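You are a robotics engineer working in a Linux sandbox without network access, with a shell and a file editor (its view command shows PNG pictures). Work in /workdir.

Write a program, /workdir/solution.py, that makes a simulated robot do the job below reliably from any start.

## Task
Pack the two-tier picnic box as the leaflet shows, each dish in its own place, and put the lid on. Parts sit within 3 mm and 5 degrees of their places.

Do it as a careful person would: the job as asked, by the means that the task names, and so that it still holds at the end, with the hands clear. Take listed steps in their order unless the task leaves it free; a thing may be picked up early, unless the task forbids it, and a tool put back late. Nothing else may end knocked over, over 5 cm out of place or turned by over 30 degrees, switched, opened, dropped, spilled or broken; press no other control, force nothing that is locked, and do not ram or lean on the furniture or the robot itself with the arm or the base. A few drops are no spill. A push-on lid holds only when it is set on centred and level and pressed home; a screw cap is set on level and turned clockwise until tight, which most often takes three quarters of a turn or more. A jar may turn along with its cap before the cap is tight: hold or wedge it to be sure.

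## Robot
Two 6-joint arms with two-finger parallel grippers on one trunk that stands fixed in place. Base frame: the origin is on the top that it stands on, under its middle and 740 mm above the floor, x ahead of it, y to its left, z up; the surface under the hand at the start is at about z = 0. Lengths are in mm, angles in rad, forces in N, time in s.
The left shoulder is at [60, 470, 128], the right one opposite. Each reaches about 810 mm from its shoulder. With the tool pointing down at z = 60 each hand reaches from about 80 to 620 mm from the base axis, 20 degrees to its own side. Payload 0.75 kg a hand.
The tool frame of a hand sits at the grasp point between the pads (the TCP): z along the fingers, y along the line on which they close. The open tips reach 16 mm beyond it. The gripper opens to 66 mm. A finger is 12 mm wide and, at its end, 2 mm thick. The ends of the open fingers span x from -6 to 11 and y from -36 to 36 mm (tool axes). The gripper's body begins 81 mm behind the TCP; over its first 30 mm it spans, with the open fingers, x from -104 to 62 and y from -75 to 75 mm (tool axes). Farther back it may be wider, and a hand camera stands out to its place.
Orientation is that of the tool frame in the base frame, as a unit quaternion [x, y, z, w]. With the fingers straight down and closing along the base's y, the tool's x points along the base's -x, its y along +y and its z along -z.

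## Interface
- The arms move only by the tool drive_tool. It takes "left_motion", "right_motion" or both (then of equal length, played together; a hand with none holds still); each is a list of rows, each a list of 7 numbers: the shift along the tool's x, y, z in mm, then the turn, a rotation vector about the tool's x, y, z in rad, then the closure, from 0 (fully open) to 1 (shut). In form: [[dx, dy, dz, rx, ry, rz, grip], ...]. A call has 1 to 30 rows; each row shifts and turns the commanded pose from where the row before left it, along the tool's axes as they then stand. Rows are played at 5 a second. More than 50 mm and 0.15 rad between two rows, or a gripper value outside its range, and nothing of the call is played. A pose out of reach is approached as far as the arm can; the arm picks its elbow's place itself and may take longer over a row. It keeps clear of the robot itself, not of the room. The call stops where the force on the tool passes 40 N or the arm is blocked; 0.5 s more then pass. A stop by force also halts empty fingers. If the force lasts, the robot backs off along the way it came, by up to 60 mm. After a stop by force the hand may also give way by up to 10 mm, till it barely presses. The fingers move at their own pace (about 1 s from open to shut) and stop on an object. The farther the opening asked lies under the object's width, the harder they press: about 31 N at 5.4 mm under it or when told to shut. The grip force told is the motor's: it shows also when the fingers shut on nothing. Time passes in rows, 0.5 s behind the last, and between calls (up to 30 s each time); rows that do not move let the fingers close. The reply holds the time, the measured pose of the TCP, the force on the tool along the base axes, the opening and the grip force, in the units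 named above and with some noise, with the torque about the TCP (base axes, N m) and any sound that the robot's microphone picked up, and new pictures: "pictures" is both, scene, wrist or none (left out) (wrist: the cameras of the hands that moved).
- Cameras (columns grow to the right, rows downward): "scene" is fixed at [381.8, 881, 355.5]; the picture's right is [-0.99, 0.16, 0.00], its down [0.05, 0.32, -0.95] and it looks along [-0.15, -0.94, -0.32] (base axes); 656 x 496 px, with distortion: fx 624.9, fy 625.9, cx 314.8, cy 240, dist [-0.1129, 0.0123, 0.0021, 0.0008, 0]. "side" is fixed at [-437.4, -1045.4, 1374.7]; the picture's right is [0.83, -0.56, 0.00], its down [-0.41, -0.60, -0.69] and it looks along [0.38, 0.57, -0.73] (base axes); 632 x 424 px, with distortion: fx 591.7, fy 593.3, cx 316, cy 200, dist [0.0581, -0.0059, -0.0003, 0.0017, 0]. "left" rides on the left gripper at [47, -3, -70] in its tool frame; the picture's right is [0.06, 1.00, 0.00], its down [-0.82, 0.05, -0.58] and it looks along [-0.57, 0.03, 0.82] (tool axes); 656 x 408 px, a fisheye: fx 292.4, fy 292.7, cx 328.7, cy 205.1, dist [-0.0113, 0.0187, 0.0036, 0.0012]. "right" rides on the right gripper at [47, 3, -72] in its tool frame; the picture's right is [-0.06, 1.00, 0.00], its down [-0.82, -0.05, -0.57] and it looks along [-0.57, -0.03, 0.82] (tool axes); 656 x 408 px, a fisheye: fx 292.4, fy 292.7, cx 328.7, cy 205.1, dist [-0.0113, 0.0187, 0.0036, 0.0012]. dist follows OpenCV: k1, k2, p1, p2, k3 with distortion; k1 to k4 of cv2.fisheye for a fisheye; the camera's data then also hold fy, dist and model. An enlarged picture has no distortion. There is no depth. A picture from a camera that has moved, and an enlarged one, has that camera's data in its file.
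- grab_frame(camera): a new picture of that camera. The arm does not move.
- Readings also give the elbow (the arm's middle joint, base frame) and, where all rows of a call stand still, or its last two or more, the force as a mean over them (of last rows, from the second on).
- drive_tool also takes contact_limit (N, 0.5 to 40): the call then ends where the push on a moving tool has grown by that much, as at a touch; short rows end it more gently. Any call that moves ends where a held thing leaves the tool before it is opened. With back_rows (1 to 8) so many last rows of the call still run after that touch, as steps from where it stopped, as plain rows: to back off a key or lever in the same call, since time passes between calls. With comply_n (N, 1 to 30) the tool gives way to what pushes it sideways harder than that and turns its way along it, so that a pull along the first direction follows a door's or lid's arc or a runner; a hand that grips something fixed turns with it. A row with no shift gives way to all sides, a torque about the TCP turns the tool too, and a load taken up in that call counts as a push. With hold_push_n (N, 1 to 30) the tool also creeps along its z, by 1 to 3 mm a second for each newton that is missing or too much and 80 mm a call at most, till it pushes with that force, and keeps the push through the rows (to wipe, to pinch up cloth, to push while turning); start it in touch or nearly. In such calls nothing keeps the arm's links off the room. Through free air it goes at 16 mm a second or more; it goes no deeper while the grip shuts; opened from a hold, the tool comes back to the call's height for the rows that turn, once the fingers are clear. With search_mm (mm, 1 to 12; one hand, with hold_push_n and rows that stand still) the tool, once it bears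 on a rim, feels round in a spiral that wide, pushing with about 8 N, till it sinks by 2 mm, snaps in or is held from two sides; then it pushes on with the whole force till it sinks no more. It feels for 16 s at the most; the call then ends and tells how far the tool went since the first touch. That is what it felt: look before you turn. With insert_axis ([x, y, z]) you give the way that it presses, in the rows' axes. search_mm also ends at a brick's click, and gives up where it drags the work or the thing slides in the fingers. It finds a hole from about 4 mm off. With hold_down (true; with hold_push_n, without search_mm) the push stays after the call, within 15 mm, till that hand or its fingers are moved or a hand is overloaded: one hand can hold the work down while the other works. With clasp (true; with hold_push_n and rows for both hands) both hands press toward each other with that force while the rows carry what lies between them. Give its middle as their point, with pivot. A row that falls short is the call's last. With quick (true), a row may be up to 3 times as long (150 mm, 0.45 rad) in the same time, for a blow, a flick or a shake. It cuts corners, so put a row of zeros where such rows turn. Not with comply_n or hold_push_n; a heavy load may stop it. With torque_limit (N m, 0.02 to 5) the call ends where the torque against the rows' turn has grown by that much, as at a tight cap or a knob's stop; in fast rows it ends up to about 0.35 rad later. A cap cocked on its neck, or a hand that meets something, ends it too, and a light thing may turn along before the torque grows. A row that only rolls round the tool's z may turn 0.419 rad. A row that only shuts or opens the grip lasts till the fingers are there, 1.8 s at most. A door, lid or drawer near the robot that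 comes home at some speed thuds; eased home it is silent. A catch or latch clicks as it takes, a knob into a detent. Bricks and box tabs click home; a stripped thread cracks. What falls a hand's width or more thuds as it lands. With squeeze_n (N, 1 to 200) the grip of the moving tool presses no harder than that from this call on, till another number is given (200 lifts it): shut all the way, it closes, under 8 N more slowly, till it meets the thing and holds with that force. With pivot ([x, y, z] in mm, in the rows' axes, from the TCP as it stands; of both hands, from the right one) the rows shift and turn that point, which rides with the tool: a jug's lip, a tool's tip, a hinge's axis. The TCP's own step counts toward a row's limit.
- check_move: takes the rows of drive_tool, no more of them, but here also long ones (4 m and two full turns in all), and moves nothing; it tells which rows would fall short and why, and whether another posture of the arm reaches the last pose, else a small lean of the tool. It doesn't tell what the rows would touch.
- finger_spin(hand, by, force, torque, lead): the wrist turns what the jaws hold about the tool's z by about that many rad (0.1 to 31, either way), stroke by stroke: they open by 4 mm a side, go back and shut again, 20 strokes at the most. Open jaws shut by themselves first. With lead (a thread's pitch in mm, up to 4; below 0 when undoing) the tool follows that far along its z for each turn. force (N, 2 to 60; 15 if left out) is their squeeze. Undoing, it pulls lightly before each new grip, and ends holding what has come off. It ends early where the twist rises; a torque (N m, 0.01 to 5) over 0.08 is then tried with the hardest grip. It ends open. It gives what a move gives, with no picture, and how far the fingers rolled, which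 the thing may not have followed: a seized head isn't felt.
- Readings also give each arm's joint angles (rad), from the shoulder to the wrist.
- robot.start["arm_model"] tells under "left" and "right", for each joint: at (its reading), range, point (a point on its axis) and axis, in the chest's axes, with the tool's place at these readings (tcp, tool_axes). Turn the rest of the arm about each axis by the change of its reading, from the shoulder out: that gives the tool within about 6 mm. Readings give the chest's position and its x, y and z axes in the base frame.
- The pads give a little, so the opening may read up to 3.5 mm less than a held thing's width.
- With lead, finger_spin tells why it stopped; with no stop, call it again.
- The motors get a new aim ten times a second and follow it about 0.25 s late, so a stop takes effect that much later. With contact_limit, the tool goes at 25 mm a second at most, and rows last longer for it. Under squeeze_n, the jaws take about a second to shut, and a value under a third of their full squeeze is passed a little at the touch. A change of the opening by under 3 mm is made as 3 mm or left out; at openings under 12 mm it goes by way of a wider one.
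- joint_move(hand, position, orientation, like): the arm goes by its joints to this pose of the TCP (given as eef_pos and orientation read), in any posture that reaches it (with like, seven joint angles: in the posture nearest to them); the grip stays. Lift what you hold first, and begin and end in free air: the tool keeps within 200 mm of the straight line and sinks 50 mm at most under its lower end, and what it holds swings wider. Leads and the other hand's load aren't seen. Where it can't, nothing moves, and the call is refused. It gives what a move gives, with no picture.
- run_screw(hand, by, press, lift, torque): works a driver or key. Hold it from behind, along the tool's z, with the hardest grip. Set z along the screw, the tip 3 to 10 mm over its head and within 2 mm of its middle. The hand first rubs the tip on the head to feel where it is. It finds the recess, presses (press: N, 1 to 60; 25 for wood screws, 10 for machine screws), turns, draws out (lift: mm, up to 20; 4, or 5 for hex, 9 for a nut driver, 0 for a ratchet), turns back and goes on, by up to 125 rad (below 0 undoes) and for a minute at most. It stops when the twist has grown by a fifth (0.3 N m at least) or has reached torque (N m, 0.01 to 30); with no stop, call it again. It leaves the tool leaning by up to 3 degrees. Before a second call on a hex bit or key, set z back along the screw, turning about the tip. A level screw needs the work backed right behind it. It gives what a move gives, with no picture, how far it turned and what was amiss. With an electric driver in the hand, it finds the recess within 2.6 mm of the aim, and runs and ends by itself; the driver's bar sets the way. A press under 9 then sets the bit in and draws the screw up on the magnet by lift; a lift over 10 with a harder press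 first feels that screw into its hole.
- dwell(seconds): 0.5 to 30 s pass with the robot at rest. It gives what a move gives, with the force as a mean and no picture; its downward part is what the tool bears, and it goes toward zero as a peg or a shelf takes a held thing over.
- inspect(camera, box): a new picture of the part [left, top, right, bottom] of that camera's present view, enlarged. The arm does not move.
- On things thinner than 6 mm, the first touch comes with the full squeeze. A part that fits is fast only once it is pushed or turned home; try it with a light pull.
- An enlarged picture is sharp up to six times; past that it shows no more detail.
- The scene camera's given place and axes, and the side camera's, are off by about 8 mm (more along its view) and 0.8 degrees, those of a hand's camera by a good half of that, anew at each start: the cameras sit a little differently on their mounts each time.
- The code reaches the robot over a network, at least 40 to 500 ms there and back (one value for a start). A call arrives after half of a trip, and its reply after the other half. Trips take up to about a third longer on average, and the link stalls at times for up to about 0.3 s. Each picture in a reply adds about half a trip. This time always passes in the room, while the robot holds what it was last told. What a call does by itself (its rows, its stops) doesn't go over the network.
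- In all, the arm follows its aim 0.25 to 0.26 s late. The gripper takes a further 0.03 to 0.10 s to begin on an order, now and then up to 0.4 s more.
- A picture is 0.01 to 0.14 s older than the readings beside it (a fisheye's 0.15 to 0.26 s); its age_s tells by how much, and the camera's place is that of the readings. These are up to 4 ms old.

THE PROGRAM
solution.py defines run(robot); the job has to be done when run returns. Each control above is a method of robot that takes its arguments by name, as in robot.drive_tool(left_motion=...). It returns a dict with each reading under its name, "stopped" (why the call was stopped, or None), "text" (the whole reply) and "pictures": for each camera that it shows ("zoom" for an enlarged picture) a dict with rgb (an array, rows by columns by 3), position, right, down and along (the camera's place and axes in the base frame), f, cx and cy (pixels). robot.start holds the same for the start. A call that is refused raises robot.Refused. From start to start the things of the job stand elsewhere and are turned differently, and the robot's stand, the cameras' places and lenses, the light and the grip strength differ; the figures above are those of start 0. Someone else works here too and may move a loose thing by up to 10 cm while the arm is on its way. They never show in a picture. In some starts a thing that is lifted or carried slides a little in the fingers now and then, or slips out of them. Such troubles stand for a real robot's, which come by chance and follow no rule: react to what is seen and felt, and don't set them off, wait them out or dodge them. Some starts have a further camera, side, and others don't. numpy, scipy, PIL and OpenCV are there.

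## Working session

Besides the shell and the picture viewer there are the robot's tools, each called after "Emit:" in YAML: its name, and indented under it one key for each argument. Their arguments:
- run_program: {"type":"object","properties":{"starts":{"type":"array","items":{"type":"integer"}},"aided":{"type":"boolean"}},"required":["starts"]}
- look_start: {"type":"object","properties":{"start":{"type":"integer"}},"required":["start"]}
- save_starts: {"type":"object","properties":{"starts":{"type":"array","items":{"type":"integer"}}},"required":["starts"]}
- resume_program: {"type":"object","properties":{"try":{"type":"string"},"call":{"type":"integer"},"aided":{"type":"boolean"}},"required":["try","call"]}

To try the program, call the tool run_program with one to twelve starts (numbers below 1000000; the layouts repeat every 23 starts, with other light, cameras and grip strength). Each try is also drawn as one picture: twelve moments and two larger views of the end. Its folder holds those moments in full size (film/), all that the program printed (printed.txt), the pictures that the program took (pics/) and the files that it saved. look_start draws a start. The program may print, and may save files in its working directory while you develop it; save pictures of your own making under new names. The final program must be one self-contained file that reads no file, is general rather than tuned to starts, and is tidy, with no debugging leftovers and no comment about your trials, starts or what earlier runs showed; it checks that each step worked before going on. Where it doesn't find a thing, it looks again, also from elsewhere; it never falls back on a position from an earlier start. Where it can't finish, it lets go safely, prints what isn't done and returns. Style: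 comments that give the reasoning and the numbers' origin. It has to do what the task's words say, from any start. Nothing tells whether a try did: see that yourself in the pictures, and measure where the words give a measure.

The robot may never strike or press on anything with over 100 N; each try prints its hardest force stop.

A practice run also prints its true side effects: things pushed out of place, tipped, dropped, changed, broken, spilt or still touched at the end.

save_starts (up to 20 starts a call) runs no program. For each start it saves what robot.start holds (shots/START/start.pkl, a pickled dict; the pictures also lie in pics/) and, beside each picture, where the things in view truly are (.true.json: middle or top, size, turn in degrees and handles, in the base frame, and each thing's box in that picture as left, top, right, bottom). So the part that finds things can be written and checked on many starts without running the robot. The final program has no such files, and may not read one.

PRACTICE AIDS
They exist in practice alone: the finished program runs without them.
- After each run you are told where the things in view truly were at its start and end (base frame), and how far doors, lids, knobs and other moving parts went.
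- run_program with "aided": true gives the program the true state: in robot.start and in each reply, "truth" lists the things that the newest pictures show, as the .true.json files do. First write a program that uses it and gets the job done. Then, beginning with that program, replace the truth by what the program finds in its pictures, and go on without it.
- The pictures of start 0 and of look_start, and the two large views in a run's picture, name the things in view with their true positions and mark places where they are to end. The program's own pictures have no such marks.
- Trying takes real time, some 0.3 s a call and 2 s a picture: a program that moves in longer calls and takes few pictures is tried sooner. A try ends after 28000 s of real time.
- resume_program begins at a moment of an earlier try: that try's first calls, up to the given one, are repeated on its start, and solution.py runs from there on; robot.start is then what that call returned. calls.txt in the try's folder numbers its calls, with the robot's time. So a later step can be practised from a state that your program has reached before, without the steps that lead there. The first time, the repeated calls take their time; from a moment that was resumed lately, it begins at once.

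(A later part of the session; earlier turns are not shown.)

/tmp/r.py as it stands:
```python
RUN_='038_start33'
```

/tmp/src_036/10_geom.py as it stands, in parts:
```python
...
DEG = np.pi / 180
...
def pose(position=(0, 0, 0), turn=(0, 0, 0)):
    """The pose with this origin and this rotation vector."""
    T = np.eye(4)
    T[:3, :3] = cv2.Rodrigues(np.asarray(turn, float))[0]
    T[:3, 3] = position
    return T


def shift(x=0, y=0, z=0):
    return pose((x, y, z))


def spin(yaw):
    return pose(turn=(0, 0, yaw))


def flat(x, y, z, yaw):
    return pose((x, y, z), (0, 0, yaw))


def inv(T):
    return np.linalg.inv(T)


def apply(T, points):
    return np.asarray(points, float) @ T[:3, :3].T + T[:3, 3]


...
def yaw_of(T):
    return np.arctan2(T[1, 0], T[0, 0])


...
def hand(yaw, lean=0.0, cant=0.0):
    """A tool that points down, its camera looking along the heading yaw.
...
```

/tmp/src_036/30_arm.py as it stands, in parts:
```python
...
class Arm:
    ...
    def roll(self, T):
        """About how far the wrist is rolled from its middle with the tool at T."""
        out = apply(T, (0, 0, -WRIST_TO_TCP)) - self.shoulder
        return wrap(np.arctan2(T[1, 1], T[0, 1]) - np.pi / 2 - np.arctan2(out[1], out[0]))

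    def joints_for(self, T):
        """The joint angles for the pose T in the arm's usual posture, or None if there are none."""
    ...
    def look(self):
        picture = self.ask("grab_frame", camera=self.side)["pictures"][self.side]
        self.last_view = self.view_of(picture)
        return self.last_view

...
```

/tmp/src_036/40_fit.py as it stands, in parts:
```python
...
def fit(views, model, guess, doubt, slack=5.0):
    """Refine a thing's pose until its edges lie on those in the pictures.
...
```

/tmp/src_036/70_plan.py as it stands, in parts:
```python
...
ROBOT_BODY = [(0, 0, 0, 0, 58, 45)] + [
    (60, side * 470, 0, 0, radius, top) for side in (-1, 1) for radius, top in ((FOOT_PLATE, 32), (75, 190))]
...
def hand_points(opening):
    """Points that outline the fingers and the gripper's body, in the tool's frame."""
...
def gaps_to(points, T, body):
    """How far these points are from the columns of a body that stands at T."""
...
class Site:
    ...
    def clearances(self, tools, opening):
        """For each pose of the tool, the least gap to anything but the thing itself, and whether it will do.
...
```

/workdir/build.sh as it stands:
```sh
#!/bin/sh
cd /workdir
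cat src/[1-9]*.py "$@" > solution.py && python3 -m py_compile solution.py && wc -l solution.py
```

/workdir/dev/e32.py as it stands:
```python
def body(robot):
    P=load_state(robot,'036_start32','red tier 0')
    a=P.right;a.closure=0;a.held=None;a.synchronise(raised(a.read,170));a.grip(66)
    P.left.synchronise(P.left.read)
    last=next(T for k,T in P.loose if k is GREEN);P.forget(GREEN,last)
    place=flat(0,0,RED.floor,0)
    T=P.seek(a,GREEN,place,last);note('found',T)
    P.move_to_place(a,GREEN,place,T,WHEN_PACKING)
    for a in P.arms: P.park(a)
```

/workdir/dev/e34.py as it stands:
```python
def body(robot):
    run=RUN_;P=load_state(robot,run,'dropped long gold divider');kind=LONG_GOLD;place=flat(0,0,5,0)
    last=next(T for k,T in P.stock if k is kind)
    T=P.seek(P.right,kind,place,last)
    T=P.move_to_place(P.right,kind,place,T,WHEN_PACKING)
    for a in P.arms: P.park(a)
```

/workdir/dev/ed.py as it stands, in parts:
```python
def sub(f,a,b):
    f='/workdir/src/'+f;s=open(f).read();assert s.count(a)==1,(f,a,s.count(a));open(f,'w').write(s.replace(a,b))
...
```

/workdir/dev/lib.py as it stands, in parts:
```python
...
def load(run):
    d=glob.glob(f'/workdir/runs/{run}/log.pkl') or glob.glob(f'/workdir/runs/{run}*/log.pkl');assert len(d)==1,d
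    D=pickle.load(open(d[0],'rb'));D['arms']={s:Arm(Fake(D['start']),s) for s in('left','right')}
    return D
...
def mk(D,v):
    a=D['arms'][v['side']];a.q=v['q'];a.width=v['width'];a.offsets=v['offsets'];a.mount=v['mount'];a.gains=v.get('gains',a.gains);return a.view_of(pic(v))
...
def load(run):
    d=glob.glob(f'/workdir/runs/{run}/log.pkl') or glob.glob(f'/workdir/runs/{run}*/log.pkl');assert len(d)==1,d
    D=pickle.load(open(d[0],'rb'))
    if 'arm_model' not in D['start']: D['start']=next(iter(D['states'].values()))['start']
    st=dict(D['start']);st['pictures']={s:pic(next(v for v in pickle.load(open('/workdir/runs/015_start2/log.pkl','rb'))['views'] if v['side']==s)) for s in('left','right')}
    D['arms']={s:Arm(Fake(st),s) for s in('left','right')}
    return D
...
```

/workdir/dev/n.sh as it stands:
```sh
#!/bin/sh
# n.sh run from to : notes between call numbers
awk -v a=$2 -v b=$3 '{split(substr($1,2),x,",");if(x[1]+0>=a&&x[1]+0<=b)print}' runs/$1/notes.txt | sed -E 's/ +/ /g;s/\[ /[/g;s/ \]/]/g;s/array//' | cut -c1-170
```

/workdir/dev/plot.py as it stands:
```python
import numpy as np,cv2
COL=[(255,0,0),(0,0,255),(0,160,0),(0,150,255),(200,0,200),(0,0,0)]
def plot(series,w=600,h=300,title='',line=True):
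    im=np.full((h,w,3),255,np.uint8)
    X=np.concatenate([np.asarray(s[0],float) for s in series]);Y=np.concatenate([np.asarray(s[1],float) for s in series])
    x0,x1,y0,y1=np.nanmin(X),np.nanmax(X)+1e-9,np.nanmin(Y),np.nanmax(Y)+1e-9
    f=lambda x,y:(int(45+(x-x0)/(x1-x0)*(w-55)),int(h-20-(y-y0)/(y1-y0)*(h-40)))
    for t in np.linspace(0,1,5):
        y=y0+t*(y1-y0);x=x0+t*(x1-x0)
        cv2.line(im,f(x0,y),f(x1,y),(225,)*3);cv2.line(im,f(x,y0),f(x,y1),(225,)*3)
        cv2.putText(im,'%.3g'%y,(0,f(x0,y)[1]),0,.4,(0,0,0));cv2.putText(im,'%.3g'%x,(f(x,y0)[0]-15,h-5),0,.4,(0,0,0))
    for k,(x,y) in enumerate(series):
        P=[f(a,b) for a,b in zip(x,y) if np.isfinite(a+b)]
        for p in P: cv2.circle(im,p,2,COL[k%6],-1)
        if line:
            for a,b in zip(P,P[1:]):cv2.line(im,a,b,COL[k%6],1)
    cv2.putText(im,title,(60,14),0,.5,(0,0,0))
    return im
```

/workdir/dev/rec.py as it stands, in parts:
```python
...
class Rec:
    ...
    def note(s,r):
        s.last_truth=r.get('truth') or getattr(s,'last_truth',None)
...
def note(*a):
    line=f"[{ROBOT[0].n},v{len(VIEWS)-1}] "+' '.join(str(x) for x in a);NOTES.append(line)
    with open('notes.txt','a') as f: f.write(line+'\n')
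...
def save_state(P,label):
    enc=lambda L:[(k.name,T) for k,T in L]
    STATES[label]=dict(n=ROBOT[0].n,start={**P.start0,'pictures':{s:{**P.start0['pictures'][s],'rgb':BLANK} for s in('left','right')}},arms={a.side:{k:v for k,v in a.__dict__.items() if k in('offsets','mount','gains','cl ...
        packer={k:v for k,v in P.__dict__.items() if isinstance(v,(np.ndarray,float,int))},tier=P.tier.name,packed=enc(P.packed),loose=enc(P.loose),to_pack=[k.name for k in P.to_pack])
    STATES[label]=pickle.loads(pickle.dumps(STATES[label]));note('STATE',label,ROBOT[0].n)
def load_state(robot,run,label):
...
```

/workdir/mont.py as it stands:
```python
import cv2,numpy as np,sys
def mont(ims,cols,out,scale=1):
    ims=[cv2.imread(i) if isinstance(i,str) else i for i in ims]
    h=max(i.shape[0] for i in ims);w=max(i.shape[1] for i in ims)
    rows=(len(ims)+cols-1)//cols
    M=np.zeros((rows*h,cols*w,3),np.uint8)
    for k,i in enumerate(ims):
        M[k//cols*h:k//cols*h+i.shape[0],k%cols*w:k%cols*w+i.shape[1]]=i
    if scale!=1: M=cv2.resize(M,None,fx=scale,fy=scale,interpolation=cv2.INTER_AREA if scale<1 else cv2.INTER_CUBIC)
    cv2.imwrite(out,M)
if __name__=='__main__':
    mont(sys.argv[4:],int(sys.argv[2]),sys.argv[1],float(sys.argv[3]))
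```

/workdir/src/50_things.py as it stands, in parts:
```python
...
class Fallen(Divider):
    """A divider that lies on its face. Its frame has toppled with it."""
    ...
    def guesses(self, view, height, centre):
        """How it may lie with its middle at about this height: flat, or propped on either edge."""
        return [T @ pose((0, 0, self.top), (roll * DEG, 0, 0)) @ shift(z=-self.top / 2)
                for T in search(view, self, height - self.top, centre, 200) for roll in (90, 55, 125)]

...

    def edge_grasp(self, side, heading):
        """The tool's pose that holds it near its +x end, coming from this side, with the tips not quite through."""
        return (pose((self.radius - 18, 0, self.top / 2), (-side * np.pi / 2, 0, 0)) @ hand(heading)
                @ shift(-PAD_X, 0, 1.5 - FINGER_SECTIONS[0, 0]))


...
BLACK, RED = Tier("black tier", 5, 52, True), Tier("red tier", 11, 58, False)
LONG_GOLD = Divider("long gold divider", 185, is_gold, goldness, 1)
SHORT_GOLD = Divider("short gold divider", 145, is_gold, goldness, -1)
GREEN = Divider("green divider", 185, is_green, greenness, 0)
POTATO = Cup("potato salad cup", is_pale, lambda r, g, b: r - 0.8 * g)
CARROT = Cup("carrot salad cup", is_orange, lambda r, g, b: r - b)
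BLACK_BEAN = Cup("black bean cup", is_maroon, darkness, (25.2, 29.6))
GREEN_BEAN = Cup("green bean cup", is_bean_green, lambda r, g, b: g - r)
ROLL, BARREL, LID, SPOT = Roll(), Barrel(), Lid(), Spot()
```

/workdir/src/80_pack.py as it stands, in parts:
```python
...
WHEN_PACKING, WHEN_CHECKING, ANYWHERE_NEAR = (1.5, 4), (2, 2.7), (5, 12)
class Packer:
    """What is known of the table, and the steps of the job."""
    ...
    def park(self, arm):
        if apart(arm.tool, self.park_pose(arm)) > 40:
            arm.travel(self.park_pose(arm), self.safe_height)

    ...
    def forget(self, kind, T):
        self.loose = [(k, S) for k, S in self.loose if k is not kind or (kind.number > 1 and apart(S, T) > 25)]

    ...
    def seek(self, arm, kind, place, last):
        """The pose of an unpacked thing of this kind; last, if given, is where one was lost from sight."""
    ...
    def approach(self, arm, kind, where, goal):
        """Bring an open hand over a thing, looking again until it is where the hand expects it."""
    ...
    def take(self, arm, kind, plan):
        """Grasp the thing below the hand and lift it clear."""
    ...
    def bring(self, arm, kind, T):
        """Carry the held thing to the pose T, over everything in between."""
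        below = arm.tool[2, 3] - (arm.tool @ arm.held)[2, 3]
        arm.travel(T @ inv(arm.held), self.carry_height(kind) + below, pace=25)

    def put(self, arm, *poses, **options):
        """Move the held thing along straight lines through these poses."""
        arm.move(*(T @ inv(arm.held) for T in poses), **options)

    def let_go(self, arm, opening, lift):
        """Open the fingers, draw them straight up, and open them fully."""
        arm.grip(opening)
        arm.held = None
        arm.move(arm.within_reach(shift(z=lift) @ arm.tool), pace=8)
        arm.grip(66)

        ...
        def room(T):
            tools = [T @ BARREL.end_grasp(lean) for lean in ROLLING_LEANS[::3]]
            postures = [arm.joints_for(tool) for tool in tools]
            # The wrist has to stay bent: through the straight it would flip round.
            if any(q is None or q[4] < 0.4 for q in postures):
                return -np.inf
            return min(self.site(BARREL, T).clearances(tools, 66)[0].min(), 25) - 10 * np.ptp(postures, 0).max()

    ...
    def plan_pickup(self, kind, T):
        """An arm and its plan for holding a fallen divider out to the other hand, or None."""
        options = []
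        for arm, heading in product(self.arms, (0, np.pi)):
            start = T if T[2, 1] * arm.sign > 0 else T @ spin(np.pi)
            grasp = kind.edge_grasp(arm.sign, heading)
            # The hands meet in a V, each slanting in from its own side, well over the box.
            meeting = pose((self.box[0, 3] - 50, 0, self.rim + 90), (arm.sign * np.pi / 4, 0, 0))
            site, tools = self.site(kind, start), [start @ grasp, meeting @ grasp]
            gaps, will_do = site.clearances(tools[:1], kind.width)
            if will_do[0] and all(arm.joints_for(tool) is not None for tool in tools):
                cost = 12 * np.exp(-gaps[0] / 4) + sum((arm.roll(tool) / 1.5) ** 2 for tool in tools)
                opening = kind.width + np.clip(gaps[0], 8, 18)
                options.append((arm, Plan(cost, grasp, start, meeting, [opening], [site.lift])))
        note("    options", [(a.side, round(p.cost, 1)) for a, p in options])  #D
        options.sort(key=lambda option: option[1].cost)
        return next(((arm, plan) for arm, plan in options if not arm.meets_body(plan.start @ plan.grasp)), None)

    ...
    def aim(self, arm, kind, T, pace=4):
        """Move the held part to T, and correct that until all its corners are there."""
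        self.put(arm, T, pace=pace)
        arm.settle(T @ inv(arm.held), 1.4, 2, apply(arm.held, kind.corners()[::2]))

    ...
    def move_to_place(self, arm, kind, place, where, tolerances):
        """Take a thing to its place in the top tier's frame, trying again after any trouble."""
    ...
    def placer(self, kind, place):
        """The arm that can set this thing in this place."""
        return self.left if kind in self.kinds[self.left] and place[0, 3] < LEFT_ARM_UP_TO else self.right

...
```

```bash
cd /workdir && cat > dev/t80.py <<'E'
from lib import *
D=load('039_start33');S=D['states']['from']
ALLK={k.name:k for k in(BLACK,RED,LONG_GOLD,SHORT_GOLD,GREEN,POTATO,CARROT,BLACK_BEAN,GREEN_BEAN,ROLL,BARREL,LID)}
P=Packer.__new__(Packer);P.arms=P.left,P.right=D['arms']['left'],D['arms']['right']
P.__dict__.update(S['packer']);P.tier=ALLK[S['tier']];P.packed=[(ALLK[k],T) for k,T in S['packed']];P.loose=[(ALLK[k],T) for k,T in S['loose']]
for k,T in P.loose: print(k.name,T[:3,3].round(),round(yaw_of(T)/DEG))
v=D['views'][4];w=mk(D,D['views'][2]);z=mk(D,D['views'][3]);kind=Fallen(LONG_GOLD)
gs=kind.guesses(w,12,(135,0));T=fit([z],kind.edges,gs[0],(10,6,10,.15,.1,.1),slack=6).pose
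print(T)
for sh in (0,40,-40,55,-55):
  for arm,heading in product(P.arms,(0,np.pi)):
    T1=T@shift(x=sh)
    start=T1 if T1[2,1]*arm.sign>0 else T1@spin(np.pi)
    grasp=kind.edge_grasp(arm.sign,heading)
    meeting=pose((P.box[0,3]-50,0,P.rim+90),(arm.sign*np.pi/4,0,0))
    site,tools=P.site(kind,start),[start@grasp,meeting@grasp]
    g,ok=site.clearances(tools[:1],kind.width)
    pts=apply(tools[0],hand_points(kind.width))
    print(sh,arm.side,round(heading),tools[0][:3,3].round(),g.round(1),ok,[arm.joints_for(t) is not None for t in tools],round(gaps_to(pts,np.eye(4),ROBOT_BODY).min()),[(k.name[:5],round(gaps_to(pts,S_,k.body).min())) for k,S_ in site.around if gaps_to(pts,S_,k.body).min()<10])
E
cd dev && python3 t80.py
```

```text
rice barrel [327. 387.   4.] -1
rice barrel [323. 312.   4.] -6
rice barrel [320. 237.   4.] 1
sushi roll [404. 340.   4.] 0
sushi roll [401. 276.   4.] 0
sushi roll [397. 212.   4.] 0
lid [ 90. 237.   0.] -88
sushi roll [408. 404.   4.] 0
short gold divider [191.  18.   6.] -78
green divider [111.   1.   6.] -78
black bean cup [ 187. -159.   -0.] 0
green bean cup [  94. -214.   -0.] 0
carrot salad cup [ 107. -305.    0.] 0
red tier [ 360. -263.   -0.] -109
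potato salad cup [ 199. -288.   -0.] 0
[[  0.21   0.01  -0.98 153.75]
 [ -0.98   0.    -0.21   7.18]
 [  0.     1.     0.01  18.4 ]
 [  0.     0.     0.     1.  ]]
0 left 0 [152. -73.  33.] [-2.] [False] [True, True] 66 [('green', -2)]
0 left 3 [150. -66.  33.] [-2.] [False] [False, True] 62 [('green', -2)]
0 right 0 [119.  80.  33.] [-1.8] [False] [True, True] 43 [('green', -2)]
0 right 3 [120.  73.  33.] [-1.8] [False] [True, False] 41 [('green', -2)]
40 left 0 [ 160. -112.   33.] [12.7] [ True] [False, True] 93 []
40 left 3 [ 158. -105.   33.] [8.8] [ True] [False, True] 88 [('green', 9)]
40 right 0 [127.  40.  33.] [-1.6] [False] [True, True] 38 [('green', -2)]
40 right 3 [129.  34.  33.] [-1.6] [False] [True, False] 38 [('green', -2)]
-40 left 0 [143. -34.  33.] [-1.8] [False] [True, True] 47 [('green', -2)]
-40 left 3 [142. -27.  33.] [-1.8] [False] [False, True] 44 [('green', -2)]
-40 right 0 [111. 119.  33.] [8.] [ True] [False, True] 61 [('green', 8)]
-40 right 3 [112. 112.  33.] [4.9] [ True] [True, False] 57 [('green', 5)]
55 left 0 [ 163. -127.   33.] [2.2] [ True] [False, True] 104 [('black', 2)]
55 left 3 [ 162. -120.   33.] [4.2] [ True] [False, True] 92 [('black', 4)]
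55 right 0 [130.  26.  33.] [-1.5] [False] [True, True] 38 [('green', -2)]
55 right 3 [132.  19.  33.] [-1.5] [False] [True, False] 38 [('green', -2)]
-55 left 0 [140. -19.  33.] [-1.7] [False] [True, True] 42 [('green', -2)]
-55 left 3 [139. -12.  33.] [-1.7] [False] [False, True] 40 [('green', -2)]
-55 right 0 [108. 133.  33.] [0.9] [ True] [False, True] 69 [('lid', 1)]
-55 right 3 [109. 126.  33.] [-0.1] [ True] [False, False] 65 [('lid', 0)]
```

```bash
cd /workdir && python3 - <<'E'
import sys;sys.path.insert(0,'dev')
from ed import *
sub('50_things.py','''    def edge_grasp(self, side, heading):
        """The tool's pose that holds it near its +x end, coming from this side, with the tips not quite through."""
        return (pose((self.radius - 18, 0, self.top / 2), (-side * np.pi / 2, 0, 0)) @ hand(heading)''','''    def edge_grasp(self, side, end, heading):
        """The tool's pose that holds it near this end, coming from this side, with the tips not quite through."""
        return (pose((end * (self.radius - 18), 0, self.top / 2), (-side * np.pi / 2, 0, 0)) @ hand(heading)''')
sub('80_pack.py','''        for arm, heading in product(self.arms, (0, np.pi)):
            start = T if T[2, 1] * arm.sign > 0 else T @ spin(np.pi)
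            grasp = kind.edge_grasp(arm.sign, heading)''','''        for arm, end, heading in product(self.arms, (1, -1), (0, np.pi)):
            start = T if T[2, 1] * arm.sign > 0 else T @ spin(np.pi)
            grasp = kind.edge_grasp(arm.sign, end, heading)''')
sub('80_pack.py','''                cost = 12 * np.exp(-gaps[0] / 4) + sum((arm.roll(tool) / 1.5) ** 2 for tool in tools)
''','''                # Held by its +x end, it leaves the other hand more room.
                cost = 12 * np.exp(-gaps[0] / 4) + sum((arm.roll(tool) / 1.5) ** 2 for tool in tools) - end
''')
E
echo "RUN_='038_start33'" > /tmp/r.py; ./build.sh dev/rec.py /tmp/r.py dev/e34.py
```

```text
2055 solution.py
```

Emit:
resume_program:
  try: "038_start33"
  call: 61
  aided: true

```text
start 33: the program ran to its end; ended at 278 s after 64 calls; force stops 0; side effects: none; picture: runs/040_start33/film.png
truly, at the start (base frame, mm): red tier middle [351.0, -260.0, 29.0], turned -109.0 degrees; black lid middle [81.0, 236.0, 21.0], turned -88.0 degrees; long gold divider middle [143.0, 11.0, 25.0], turned -77.0 degrees; short gold divider middle [182.0, 20.0, 25.0], turned -77.0 degrees; green divider middle [104.0, 3.0, 25.0], turned -77.0 degrees; black bean cup middle [180.0, -157.0, 17.0], turned 72.0 degrees; green bean cup middle [87.0, -213.0, 17.0], turned 61.0 degrees; potato salad cup middle [192.0, -286.0, 17.0], turned 100.0 degrees; carrot salad cup middle [98.0, -303.0, 17.0], turned 129.0 degrees; rice barrel middle [310.0, 238.0, 19.0], turned -89.0 degrees; rice barrel middle [314.0, 313.0, 19.0], turned -96.0 degrees; rice barrel middle [318.0, 388.0, 19.0], turned -91.0 degrees; sushi roll middle [388.0, 213.0, 18.0], turned 87.0 degrees; sushi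 roll middle [392.0, 277.0, 18.0], turned 157.0 degrees; sushi roll middle [395.0, 341.0, 18.0], turned -133.0 degrees; sushi roll middle [398.0, 405.0, 18.0], turned -63.0 degrees
truly, at the end (base frame, mm): red tier middle [351.0, -260.0, 29.0], turned -109.0 degrees; black lid middle [81.0, 236.0, 21.0], turned -88.0 degrees; long gold divider middle [340.0, 0.0, 24.0], turned 90.0 degrees; short gold divider middle [182.0, 19.0, 25.0], turned -78.0 degrees; green divider middle [104.0, 2.0, 25.0], turned -78.0 degrees; black bean cup middle [180.0, -157.0, 17.0], turned 72.0 degrees; green bean cup middle [87.0, -213.0, 17.0], turned 61.0 degrees; potato salad cup middle [192.0, -286.0, 17.0], turned 100.0 degrees; carrot salad cup middle [98.0, -303.0, 17.0], turned 129.0 degrees; rice barrel middle [310.0, 238.0, 19.0], turned -89.0 degrees; rice barrel middle [314.0, 313.0, 19.0], turned -96.0 degrees; rice barrel middle [318.0, 388.0, 19.0], turned -91.0 degrees; sushi roll middle [388.0, 213.0, 18.0], turned 87.0 degrees; sushi roll middle [392.0, 277.0, 18.0], turned 157.0 degrees; sushi roll middle [395.0, 341.0, 18.0], turned -133.0 degrees; sushi roll middle [398.0, 405.0, 18.0], turned -63.0 degrees
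long gold divider: it lay where neither hand could take it
```

```bash
cd /workdir && dev/n.sh 040_start33 0 999 | cut -c1-170 | head -60
```

```text
[67,v4] fallen? [(120, 0.92, ([135., 3., 19.]), 0.0), (127, 0.93, array([135., 3., 19.]), 0.1), (121, 0.93, array([135., 3., 19.]), -0.0), (116, 0.89, array([135., 3., 19
[67,v4] notch [149.0, 0.7]
[67,v4] options []
[67,v4] options [('right', 2.7), ('right', 6.3)]
[68,v4] drag left [131. 23. 21.] [9. -44. 0.] [0.2, 0.3]
[75,v4] press 0.0 [-0.7 -1.3 0.5]
[76,v4] press 1.5 [-0.6 -1.1 1.6]
[77,v4] press 3.0 [-0.6 -1.1 3.1]
[78,v4] dragged [-1.3 -0.8 3.]
[80,v4] TROUBLE it lay where neither hand could take it
[85,v7] fallen? [(124, 0.98, ([144., -40., 15.]), -0.0), (124, 0.98, array([144., -40., 14.]), 0.0), (124, 0.98, array([144., -40., 16.]), -0.0), (96, 0.78, array([144., 
[85,v7] notch [190.4, 0.4]
[85,v7] options [('right', 3.5), ('right', 12.0)]
[89,v8] sight 113 0.83 err[19.6 4.2 19.6 -0.1] tilt 90
[92,v8] at grasp [0.3 1.1]
[93,v8] width 36.9 33.4
[97,v9] offered 103 0.98 [-1.7 -0.7 -0. -0. 0. 0.]
[107,v10] box 120 0.73 [-0.5 0.2 0.6 0. 0. 0.1]
[108,v11] watch 117 0.98 vs guess [0.4 0.4 -0.2 0.2 0.2 -0.5] in box [1.9 -0.7 98.1 0. 0.3 -0.6] err[0.5 0.5 0.7 -0.5] tilt 1
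[110,v12] watch 115 0.98 vs guess [0.2 0.2 0.3 -0.3 -0.2 0.] in box [0.7 -0.9 65.3 -0.3 -0.4 -0.2] err[0.3 0.7 0.9 -0.1]
[114,v13] watch 99 0.92 vs guess [-0.3 0.1 -0.5 -0. 0.1 0.2] in box [0.1 0.9 44.9 0.3 0.4 0.3] err[1.1 1.4 0.5 0.3] tilt 1
[115,v13] down [-0.6 0.5 28. 0.1 0. -0.1] [1.4, -2.6, 1.8]
[116,v13] down [0.2 1.2 17.9 0.3 -0.1 -0.1] [0.5, -1.1, 2.3]
[117,v13] down [-0.2 0.9 7.4 0.2 -0. -0.1] [0.6, -2.4, 1.5]
[118,v13] down [-0.1 1.1 0.2 0.3 -0.1 -0.1] [1.9, -2.2, 11.4]
[123,v15] box 142 1.0 [0.4 0. 0.1 0. 0. -0.]
[123,v15] box 70 1.0 [0.7 -0.2 -0.4 -0. -0. -0.1]
[123,v15] seen 173 0.76 [0. -0.3 1.2 -0.3 0.3 -0.] err[-0.1 0.1 2. 0.]
[123,v15] result [0. -0.3 1.2 -0.3 0.3 -0.]
```

View /workdir/runs/040_start33/film.png

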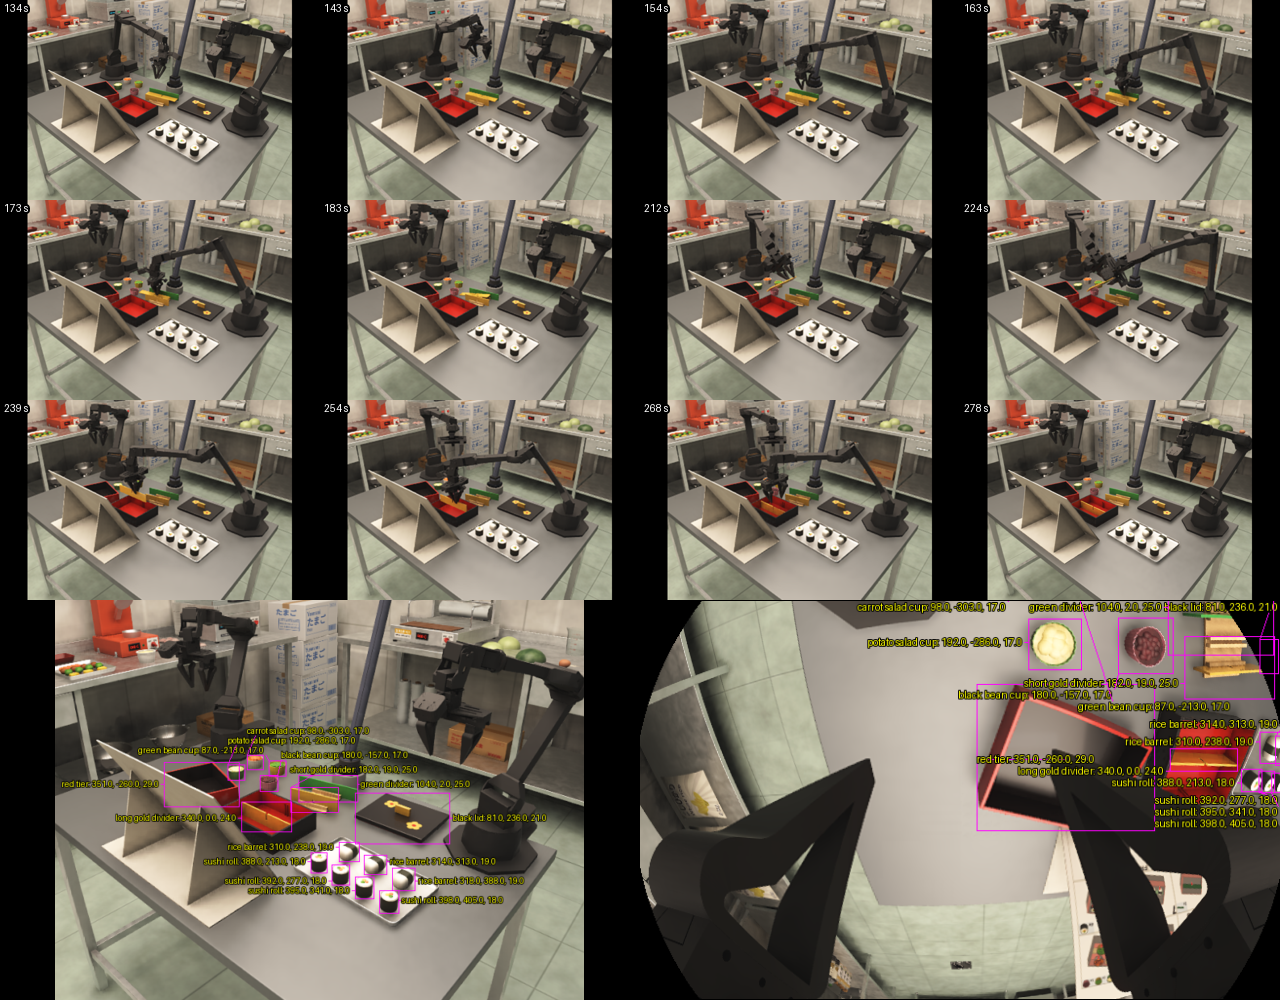

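```bash
cd /workdir && ./build.sh dev/rec.py dev/e32.py; ls dev; cat dev/sum.py | head -60
```

```text
2057 solution.py
base.py
c.py
cam.py
e1.py
e10.py
e11.py
e12.py
e13.py
e14.py
e15.py
e16.py
e2.py
e3.py
e30.py
e31.py
e32.py
e33.py
e34.py
e4.py
e5.py
e6.py
e7.py
e8.py
e9.py
ed.py
errfit.py
errfit2.py
fit0.py
go.py
hist.py
kin.py
lagfit.py
lib.py
n.sh
plot.py
rec.py
res.py
show.py
slips.py
sum.py
t1.py
t10.py
t11.py
t12.py
t13.py
t14.py
t15.py
t16.py
t17.py
t2.py
t20.py
t21.py
t22.py
t23.py
t24.py
t25.py
t26.py
t3.py
t30.py
t31.py
t32.py
t33.py
t34.py
t35.py
t36.py
t37.py
t38.py
t39.py
t4.py
t40.py
t41.py
t42.py
t43.py
t44.py
t45.py
t46.py
t47.py
t48.py
t49.py
t5.py
t50.py
t51.py
t52.py
t53.py
t54.py
t55.py
t56.py
t57.py
t58.py
t6.py
t60.py
t61.py
t62.py
t63.py
t64.py
t65.py
t66.py
t67.py
t68.py
t69.py
t7.py
t70.py
t8.py
t80.py
t9.py
tierfits.pkl
import sys,glob,re,pickle,numpy as np
def judge(T):
    g=lambda n:[t for t in T if n in t['name']]
    L,S=g('long gold')[0],g('short gold')[0];c=(np.array(L['centre'][:2])+S['centre'][:2])/2;a=np.radians(L['yaw']%180-180)
    out=f"box {c} {np.degrees(a):.0f};";worst=0
    def err(t,x,y,z,c,a):
        e=np.array(t['centre'])-(c[0]+x*np.cos(a)-y*np.sin(a),c[1]+x*np.sin(a)+y*np.cos(a),z);return np.linalg.norm(e)
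    E=[err(L,0,0,24,c,a),err(S,0,0,24,c,a)]+[err(g(n)[0],x,y,22,c,a) for n,x,y in(('potato',-47.5,37.5),('carrot',47.5,37.5),('black bean',-47.5,-37.5),('green bean',47.5,-37.5))]+[err(g('red')[0],0,0,75,c,a)]
    R=g('red')[0];c=R['centre'];a=np.radians(R['yaw']%180-180)
    E+=[err(g('green div')[0],0,0,76,c,a)]+[min(err(t,x,-37.5,72,c,a) for t in g('barrel')) for x in(58,0,-58)]+[min(err(t,x,37.5,71,c,a) for t in g('roll')) for x in(66,22,-22,-66)]+[err(g('lid')[0],0,0,119,c,a)]
    return out+' '.join(f'{e:.1f}' for e in E)+f" | barrel yaw {[int(t['yaw']) for t in g('barrel')]} tilts {[t['tilt'] for t in T if t.get('tilt')]}"
for d in sorted(glob.glob(f'runs/{sys.argv[1]}*')):
    print('==',d);out='';N=open(d+'/notes.txt').read().split('\n')
    for l in N:
        b=l.split('] ',1)[-1].strip()
        if b.startswith('calibrated'): out+=re.sub(' +',' ',b)+'\n'
        if b.startswith('plan'): out+='p'
        if b.startswith('box') and 0: out+='.'
        if b.startswith('result'): v=[float(x) for x in re.findall(r'-?\d+\.?\d*',b)];out+=f'({v[0]:g},{v[1]:g},{v[2]:g})'
        if b.startswith('watch'): out+='w'
        if b.startswith('unsettled'): out+='u'
        if b.startswith('TROUBLE'): out+=f' !{l.split(",")[0][1:]}:{b[8:60]}! '
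        if b.startswith('STATE') and 'ready' not in b: out+=' '+''.join(w[0] for w in b.split()[1:-2]).upper()+b.split()[-1]+'; '
    print(out[:1500])
    try:
        D=pickle.load(open(d+'/log.pkl','rb'));T={}
        for t in [x[3]['truth'] for x in D['log'] if x[3].get('truth')]:
            for n in {a['name'] for a in t}:
                same=[a for a in t if a['name']==n]
                if len(same)>=len(T.get(n,[])): T[n]=same
        if T: print(judge(sum(T.values(),[])))
    except Exception as e: print(repr(e))
    try:
        last={}
        for n,name,k,r in D['log']:
            for t in r.get('truth') or []:
                if t.get('tilt',0)>8 and abs(last.get(t['name'],0)-t['tilt'])>8: last[t['name']]=t['tilt'];print('  tilted',n,t['name'],t['centre'],t['tilt'])
    except Exception as e: print(repr(e))
    C=[re.sub(r'np.float64|array| +(?=[ \]])|(?<=\[) +','',l.split('check ')[1]) for l in N if '  check' in l]
    E=np.array([[float(x) for x in re.findall(r'-?\d+\.?\d*',c.split('err')[1])][:2] for c in C if 'err' in c])
    if len(C): print('  check errs',np.hypot(*E.T).round(1),[c for c in C if 'None' in c])
```

Emit:
resume_program:
  try: "036_start32"
  call: 302
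  aided: true

```text
start 32: the program ran to its end; ended at 683 s after 52 calls; force stops 0; side effects: none; picture: runs/041_start32/film.png
truly, at the start (base frame, mm): red tier middle [385.0, -223.0, 29.0], turned -89.0 degrees; black lid middle [121.0, 227.0, 21.0], turned -90.0 degrees; long gold divider middle [167.0, 12.0, 25.0], turned -91.0 degrees; short gold divider middle [207.0, 12.0, 25.0], turned -91.0 degrees; green divider middle [127.0, 13.0, 25.0], turned -91.0 degrees; black bean cup middle [256.0, -153.0, 17.0], turned 89.0 degrees; green bean cup middle [101.0, -247.0, 17.0], turned 68.0 degrees; potato salad cup middle [208.0, -276.0, 17.0], turned 119.0 degrees; carrot salad cup middle [90.0, -331.0, 17.0], turned 86.0 degrees; rice barrel middle [333.0, 237.0, 19.0], turned -75.0 degrees; rice barrel middle [319.0, 311.0, 19.0], turned -82.0 degrees; rice barrel middle [304.0, 385.0, 19.0], turned -77.0 degrees; sushi roll middle [415.0, 232.0, 18.0], turned 101.0 degrees; sushi roll middle [402.0, 295.0, 18.0], turned 171.0 degrees; sushi roll middle [390.0, 358.0, 18.0], turned -119.0 degrees; sushi roll middle [377.0, 421.0, 18.0], turned -49.0 degrees
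truly, at the end (base frame, mm): red tier middle [340.0, 0.0, 75.0], turned -90.0 degrees; black lid middle [121.0, 227.0, 21.0], turned -90.0 degrees; green divider middle [340.0, 1.0, 76.0], turned -90.0 degrees; rice barrel middle [333.0, 237.0, 19.0], turned -75.0 degrees; rice barrel middle [319.0, 311.0, 19.0], turned -82.0 degrees; rice barrel middle [304.0, 385.0, 19.0], turned -77.0 degrees; sushi roll middle [415.0, 232.0, 18.0], turned 101.0 degrees; sushi roll middle [402.0, 295.0, 18.0], turned 171.0 degrees; sushi roll middle [390.0, 358.0, 18.0], turned -119.0 degrees; sushi roll middle [377.0, 421.0, 18.0], turned -49.0 degrees; steel rice tray middle [355.0, 318.0, 6.0], turned -79.0 degrees
```

```bash
cd /workdir && for s in 33 34 35; do grep STATE runs/036_start$s/notes.txt | sed 's/.*STATE //' | tr '\n' ';'; echo; done; cat > dev/e35.py <<'E'
def drop_in(P,kind,place,at):
    a=P.left if kind in P.kinds[P.left] else P.right
    mid=flat(0,place[1,3],place[2,3],yaw_of(place)) if kind in(BARREL,ROLL) else place
    T=P.seek(a,kind,place,None);a,plan=P.approach(a,kind,T,P.box@mid);P.take(a,kind,plan);P.forget(kind,plan.start)
    rel=inv(P.box@mid)@plan.goal
    G=P.box@shift(z=P.tier.top-P.tier.floor-kind.top+21)@at@rel
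    G[:3,:3]=(P.box@at@rel)[:3,:3]
    P.bring(a,kind,shift(z=60)@G);P.put(a,shift(z=10)@G,pace=8);P.aim(a,kind,shift(z=10)@G);P.put(a,G,pace=4);P.let_go(a,kind.width+8,60)
    a.look()
    for t in ROBOT[0].last_truth or []:
        if t['name']==kind.name and abs(t['centre'][1])<100: note('LIES',t['centre'],t['yaw'],t['tilt'])
    return G
def body(robot):
    P=load_state(robot,RUN_,'green divider 0')
    for kind,place,at in((BARREL,flat(58,-37.5,11,np.pi/2),flat(-75,-45,11,np.pi/2)),(ROLL,flat(66,37.5,11,0),flat(-73,53,11,0))):
        last=drop_in(P,kind,place,at);save_state(P,'dropped '+kind.name)
        try:
            a=P.placer(kind,place);T=P.seek(a,kind,place,last)
            T=P.move_to_place(a,kind,place,T,WHEN_PACKING)
        except Trouble as t: note('FAILED',t)
        P.to_pack.remove(kind);P.packed.append((kind,place))
    for a in P.arms: P.park(a)
E
echo "RUN_='036_start33'" > /tmp/r.py; ./build.sh dev/rec.py /tmp/r.py dev/e35.py
```

```text
ready 49;long gold divider 0 82;short gold divider 0 112;potato salad cup 0 134;carrot salad cup 0 153;black bean cup 0 177;green bean cup 0 211;checked 10 223;red tier 0 247;green divider 0 278;rice barrel 2 316;rice barrel 1 336;rice barrel 0 370;sushi roll 3 407;sushi roll 2 426;sushi roll 1 446;sushi roll 0 464;checked 1 504;lid 0 528;
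ready 45;long gold divider 0 72;short gold divider 0 105;potato salad cup 0 125;carrot salad cup 0 143;black bean cup 0 177;green bean cup 0 194;checked 10 206;red tier 0 228;green divider 0 258;rice barrel 2 303;rice barrel 1 321;rice barrel 0 372;sushi roll 3 412;sushi roll 2 434;sushi roll 1 452;sushi roll 0 477;checked 1 585;lid 0 627;
ready 45;long gold divider 0 75;short gold divider 0 104;potato salad cup 0 122;carrot salad cup 0 142;black bean cup 0 159;green bean cup 0 177;checked 10 189;red tier 0 217;green divider 0 247;rice barrel 2 295;rice barrel 1 316;rice barrel 0 333;sushi roll 3 382;sushi roll 2 402;sushi roll 1 418;sushi roll 0 435;checked 1 475;lid 0 500;
2071 solution.py
```

Emit:
resume_program:
  try: "036_start33"
  call: 278
  aided: true

```text
start 33: the program ran to its end; ended at 1014 s after 224 calls; force stops 0; side effects: none; picture: runs/042_start33/film.png
truly, at the start (base frame, mm): red tier middle [351.0, -260.0, 29.0], turned -109.0 degrees; black lid middle [81.0, 236.0, 21.0], turned -88.0 degrees; long gold divider middle [143.0, 11.0, 25.0], turned -77.0 degrees; short gold divider middle [182.0, 20.0, 25.0], turned -77.0 degrees; green divider middle [104.0, 3.0, 25.0], turned -77.0 degrees; black bean cup middle [180.0, -157.0, 17.0], turned 72.0 degrees; green bean cup middle [87.0, -213.0, 17.0], turned 61.0 degrees; potato salad cup middle [192.0, -286.0, 17.0], turned 100.0 degrees; carrot salad cup middle [98.0, -303.0, 17.0], turned 129.0 degrees; rice barrel middle [310.0, 238.0, 19.0], turned -89.0 degrees; rice barrel middle [314.0, 313.0, 19.0], turned -96.0 degrees; rice barrel middle [318.0, 388.0, 19.0], turned -91.0 degrees; sushi roll middle [388.0, 213.0, 18.0], turned 87.0 degrees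; sushi roll middle [392.0, 277.0, 18.0], turned 157.0 degrees; sushi roll middle [395.0, 341.0, 18.0], turned -133.0 degrees; sushi roll middle [398.0, 405.0, 18.0], turned -63.0 degrees
truly, at the end (base frame, mm): red tier middle [339.0, -2.0, 75.0], turned -91.0 degrees; black lid middle [81.0, 236.0, 21.0], turned -88.0 degrees; long gold divider middle [340.0, -1.0, 24.0], turned -91.0 degrees; short gold divider middle [339.0, -1.0, 24.0], turned 179.0 degrees; green divider middle [339.0, -1.0, 76.0], turned -91.0 degrees; black bean cup middle [302.0, 47.0, 22.0], turned 11.0 degrees; green bean cup middle [303.0, -48.0, 22.0], turned 8.0 degrees; potato salad cup middle [378.0, 46.0, 22.0], turned 106.0 degrees; carrot salad cup middle [377.0, -48.0, 22.0], turned 62.0 degrees; rice barrel middle [293.0, 75.0, 72.0], turned -89.0 degrees; rice barrel middle [300.0, -57.0, 72.0], turned -90.0 degrees; rice barrel middle [318.0, 388.0, 19.0], turned -91.0 degrees; sushi roll middle [378.0, -68.0, 71.0], turned 50.0 degrees; sushi roll middle [392.0, 277.0, 18.0], turned 157.0 degrees; sushi roll middle [395.0, 341.0, 18.0], turned -133.0 degrees; sushi roll middle [398.0, 405.0, 18.0], turned -63.0 degrees
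rice barrel: neither arm had a grasp that takes it to its place
rice barrel: it is not where it was
rice barrel: it is not where it was
rice barrel: it is not where it was
rice barrel: it is not where it was
rice barrel: it is not where it was
rice barrel: it is not where it was
rice barrel: it is not where it was
rice barrel: it is not where it was
rice barrel: it is not where it was
sushi roll: neither arm had a grasp that takes it to its place
```

```bash
cd /workdir; dev/n.sh 042_start33 0 999 | cut -c1-150 | grep -v '  box ' | head -110
```

```text
[282,v1] plan rice barrel L 0.8 (0, 0, 17, ([19.6, 29.])) 1 0
[284,v2] sight 42 0.78 err[1.7 -0. 0.4 0.2]
[286,v2] at grasp [1.3 0.2]
[287,v2] width 30.0 4.3
[296,v3] LIES [296.0, 78.0, 72.0] -91.0 0
[296,v3] STATE dropped rice barrel 296
[299,v4] box from above 273 1.0 [-0.1 -0.8 -0.2 -0.5 0.3 -0.2]
[302,v5] box from above 250 1.0 [-0.6 -0.4 0.2 -0. 0. 0.]
[302,v5] drag left [337. 78. 89.] [-17. -5. 0.] [2.9, inf]
[308,v5] press 0.0 [-0.4 -0.3 1.2]
[309,v5] press 1.5 [-0.5 0.1 0.4]
[310,v5] press 3.0 [-0.9 0.3 0.6]
[311,v5] press 4.5 [-0.5 0.1 0.1]
[312,v5] press 6.0 [-0.8 0.4 -0.1]
[313,v5] press 7.5 [0.5 0.3 0.5]
[314,v5] press 9.0 [0.6 -0.1 1.1]
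[315,v5] press 10.5 [-0.3 0.2 0.2]
[316,v5] press 12.0 [-0.6 -0.3 1.4]
[317,v5] press 13.5 [-0.4 -0.9 1.8]
[318,v5] dragged [5.8 3. 2.7]
[320,v5] TROUBLE neither arm had a grasp that takes it to its place
[323,v6] box from above 275 1.0 [0.3 0.2 -0.3 0. -0. 0.1]
[326,v7] box from above 250 1.0 [-0.5 -0.6 0.3 -0. 0. 0.1]
[383,v34] plan rice barrel L 15.3 (0, 25, 14, ([-0., 27.])) -6 0
[385,v35] sight 42 0.78 err[2.5 -0.3 0.3 0.1]
[389,v35] at grasp [0.8 1.4]
[390,v35] width 30.0 3.5
[393,v36] in hand 22 0.42 [-0. -0.1 0.2 0. 1.6 -0.] err[0.1 0.3 0. -0.3]
[393,v36] box 110 1.0 [0.2 -0.1 0.3 0.2 0. 0.]
[396,v36] down [0.7 0.5 -1.1 0.1 -0.2 0.2]
[400,v37] box 196 0.99 [2. 0.2 -0.1 0. 0.1 0.5]
[400,v37] TROUBLE it is not where it was
[405,v38] box from above 252 1.0 [-0.2 0.3 -0.2 -0.3 -0.2 -0.1]
[406,v38] plan rice barrel L 24.7 (0, 25, 14, ([-0. , 1.3])) 0 0
[408,v39] box 204 1.0 [0.1 -0.4 0.3 0.2 0.1 0.1]
[408,v39] TROUBLE it is not where it was
[410,v40] box from above 250 1.0 [-0.1 0.1 -0.4 -0.2 -0.1 -0.]
[411,v40] plan rice barrel L 24.8 (0, 25, 14, ([-0. , 1.3])) 1 0
[413,v41] box 211 1.0 [0.1 -0. 0.4 0.3 0.1 0.]
[413,v41] TROUBLE it is not where it was
[415,v42] box from above 250 1.0 [-0.2 0.1 -0.1 -0.2 -0.1 -0.1]
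[416,v42] plan rice barrel L 24.9 (0, 25, 14, ([-0. , 1.2])) 1 0
[418,v43] box 208 1.0 [0.2 -0.3 0. 0.2 0.1 0.]
[418,v43] TROUBLE it is not where it was
[420,v44] box from above 248 1.0 [-0.2 0.1 -0.1 -0.2 -0.1 -0.1]
[421,v44] plan rice barrel L 24.5 (0, 25, 14, ([-0. , 1.4])) 1 0
[423,v45] box 211 1.0 [0.3 -0.2 0.1 0.2 0.1 0.1]
[423,v45] TROUBLE it is not where it was
[425,v46] box from above 251 1.0 [-0.3 0.5 -0.1 -0.2 -0.1 -0.1]
[426,v46] plan rice barrel L 25.3 (0, 25, 14, ([-0., 1.])) 0 0
[428,v47] box 208 1.0 [0. -0.2 0.2 0.2 0.1 0.]
[428,v47] TROUBLE it is not where it was
[430,v48] box from above 251 1.0 [0.1 -0. -0.1 -0.2 -0.1 -0.1]
[431,v48] plan rice barrel L 24.6 (0, 25, 14, ([-0. , 1.4])) 1 0
[433,v49] box 211 0.99 [0.1 -0.1 0.2 0.2 0.1 0.1]
[433,v49] TROUBLE it is not where it was
[435,v50] box from above 250 1.0 [-0.3 0.4 -0.3 -0.2 -0.1 -0.1]
[436,v50] plan rice barrel L 24.2 (0, 25, 14, ([-0. , 1.5])) 1 0
[438,v51] box 216 0.99 [0.1 -0.4 0.4 0.3 0.1 0.1]
[438,v51] TROUBLE it is not where it was
[440,v52] box from above 251 1.0 [0. 0.3 -0.3 -0.3 -0.1 -0.1]
[441,v52] plan rice barrel L 24.6 (0, 25, 14, ([-0. , 1.3])) 0 0
[443,v53] box 205 1.0 [0.1 -0.2 0.1 0.2 0.1 0.1]
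[443,v53] TROUBLE it is not where it was
[443,v53] FAILED the rice barrel is not in its place
[444,v53] plan sushi roll L 0.8 (0, 10, 14, ([11.3, 22.6])) -60 -15
[446,v54] sight 48 1.0 err[1.2 -0.4 0.2 0.]
[449,v54] at grasp [1.2 0.9]
[450,v54] width 29.7 3.8
[459,v55] LIES [391.0, 74.0, 71.0] 135.0 0
[459,v55] STATE dropped sushi roll 459
[462,v56] box from above 276 1.0 [0.4 0.6 -0.3 -0.2 -0.1 -0.2]
[462,v56] drag left [399. 72. 85.] [-13. -13. 0.] [0.3, inf]
[467,v56] press 0.0 [1.2 -0.4 0.7]
[468,v56] press 1.5 [0.8 0.2 1.6]
[469,v56] press 3.0 [1.3 0.2 1.1]
[470,v56] press 4.5 [1.6 -0.1 1.9]
[471,v56] press 6.0 [0.8 0.1 4.6]
[472,v56] dragged [3.4 2.5 3.6]
[474,v56] TROUBLE neither arm had a grasp that takes it to its place
[477,v57] box from above 274 1.0 [-0.1 -0.1 -0.2 0. -0. -0.]
[478,v57] plan sushi roll R 23.3 (0, 25, 8, ([0.1, 1.8])) 45 -37
[480,v58] box 135 1.0 [-1.1 -0.2 0.2 0. -0.1 -0.]
[480,v58] sight 48 1.0 err[0.3 0.6 0.6 0.]
[485,v58] at grasp [0.6 1.2]
[486,v58] width 30.3 5.2
[489,v59] in hand 34 0.71 [0. 0.7 -0.4 -0.4 -1.3 -0.] err[1.6 0.2 0.3 0.]
[489,v59] box 87 0.91 [0.8 1.1 -0. 0. 0.2 -0.]
[492,v59] down [0.6 1.3 0.8 0.5 0. -0.3]
[496,v60] box 141 0.98 [2.1 -0. 0. 0.2 0.1 -0.7]
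[496,v60] sight 48 1.0 err[0.7 0.2 0.6 0.]
[496,v60] result [-0.7 1.8 0.1 -0.2 -0.1 0.6]
[497,v60] plan sushi roll R 11.1 (0, -10, 8, ([3. , 2.7])) 120 97
[500,v61] box 171 0.99 [-0.2 -0.8 0.1 -0.3 -0. -0.]
[500,v61] sight 48 1.0 err[0.1 0.1 0.8 0.]
```

View /workdir/runs/042_start33/film.png

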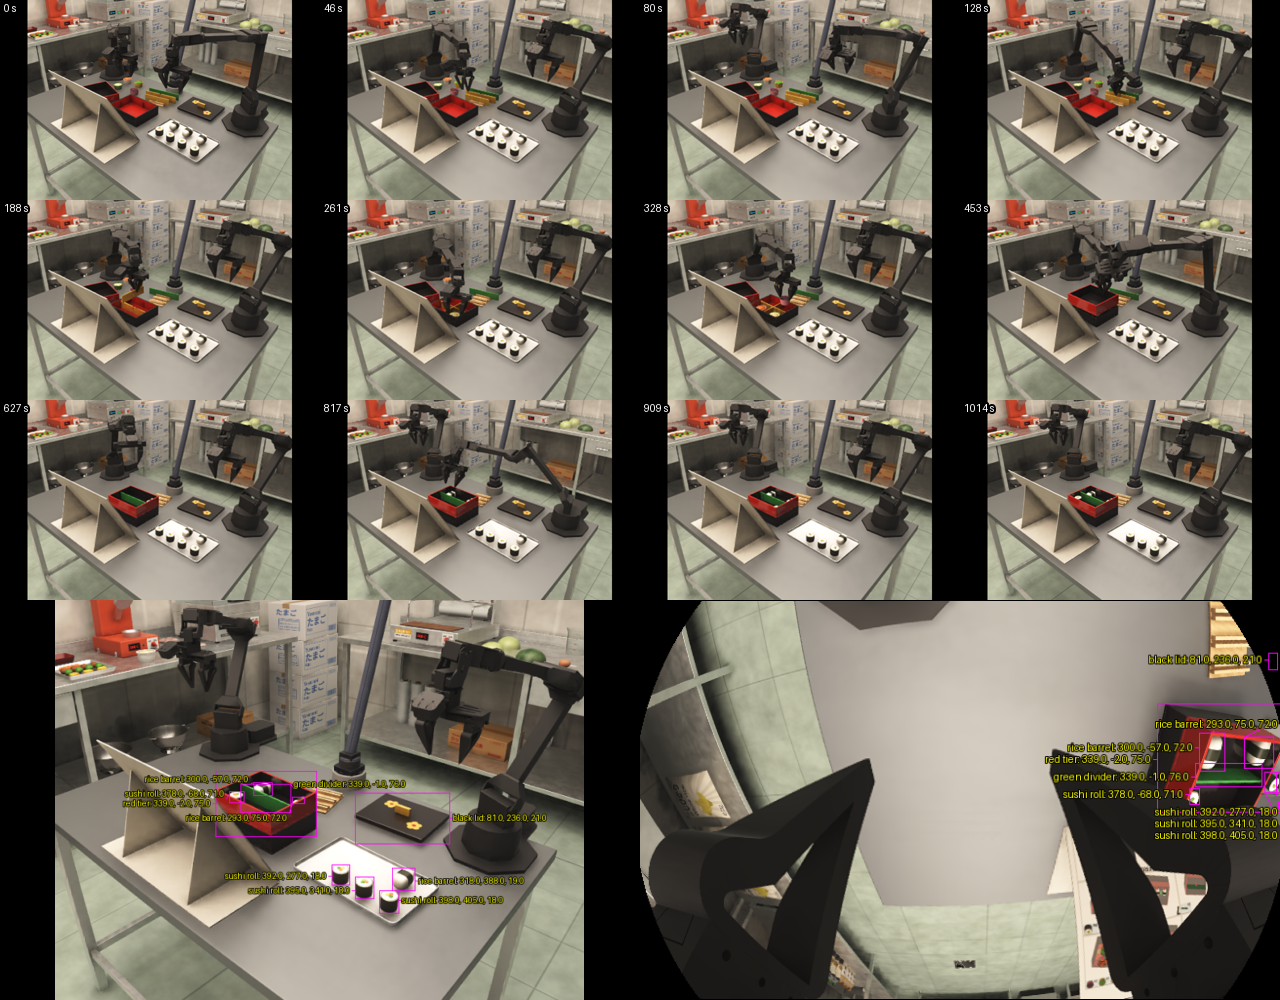

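```bash
cd /workdir && cat dev/show.py && python3 dev/show.py 042_start33 3 1 4 5 6 7 37 39
```

```text
exec(open('dev/lib.py').read())
D=load(sys.argv[1]);V=D['views'];ids=[int(i) for i in sys.argv[4:]]
ims=[cv2.putText(bgr(V[i]),str(i),(5,25),0,.8,(255,255,0),2) for i in ids]
mont(ims,int(sys.argv[2]),'v/a.png',float(sys.argv[3]))
```

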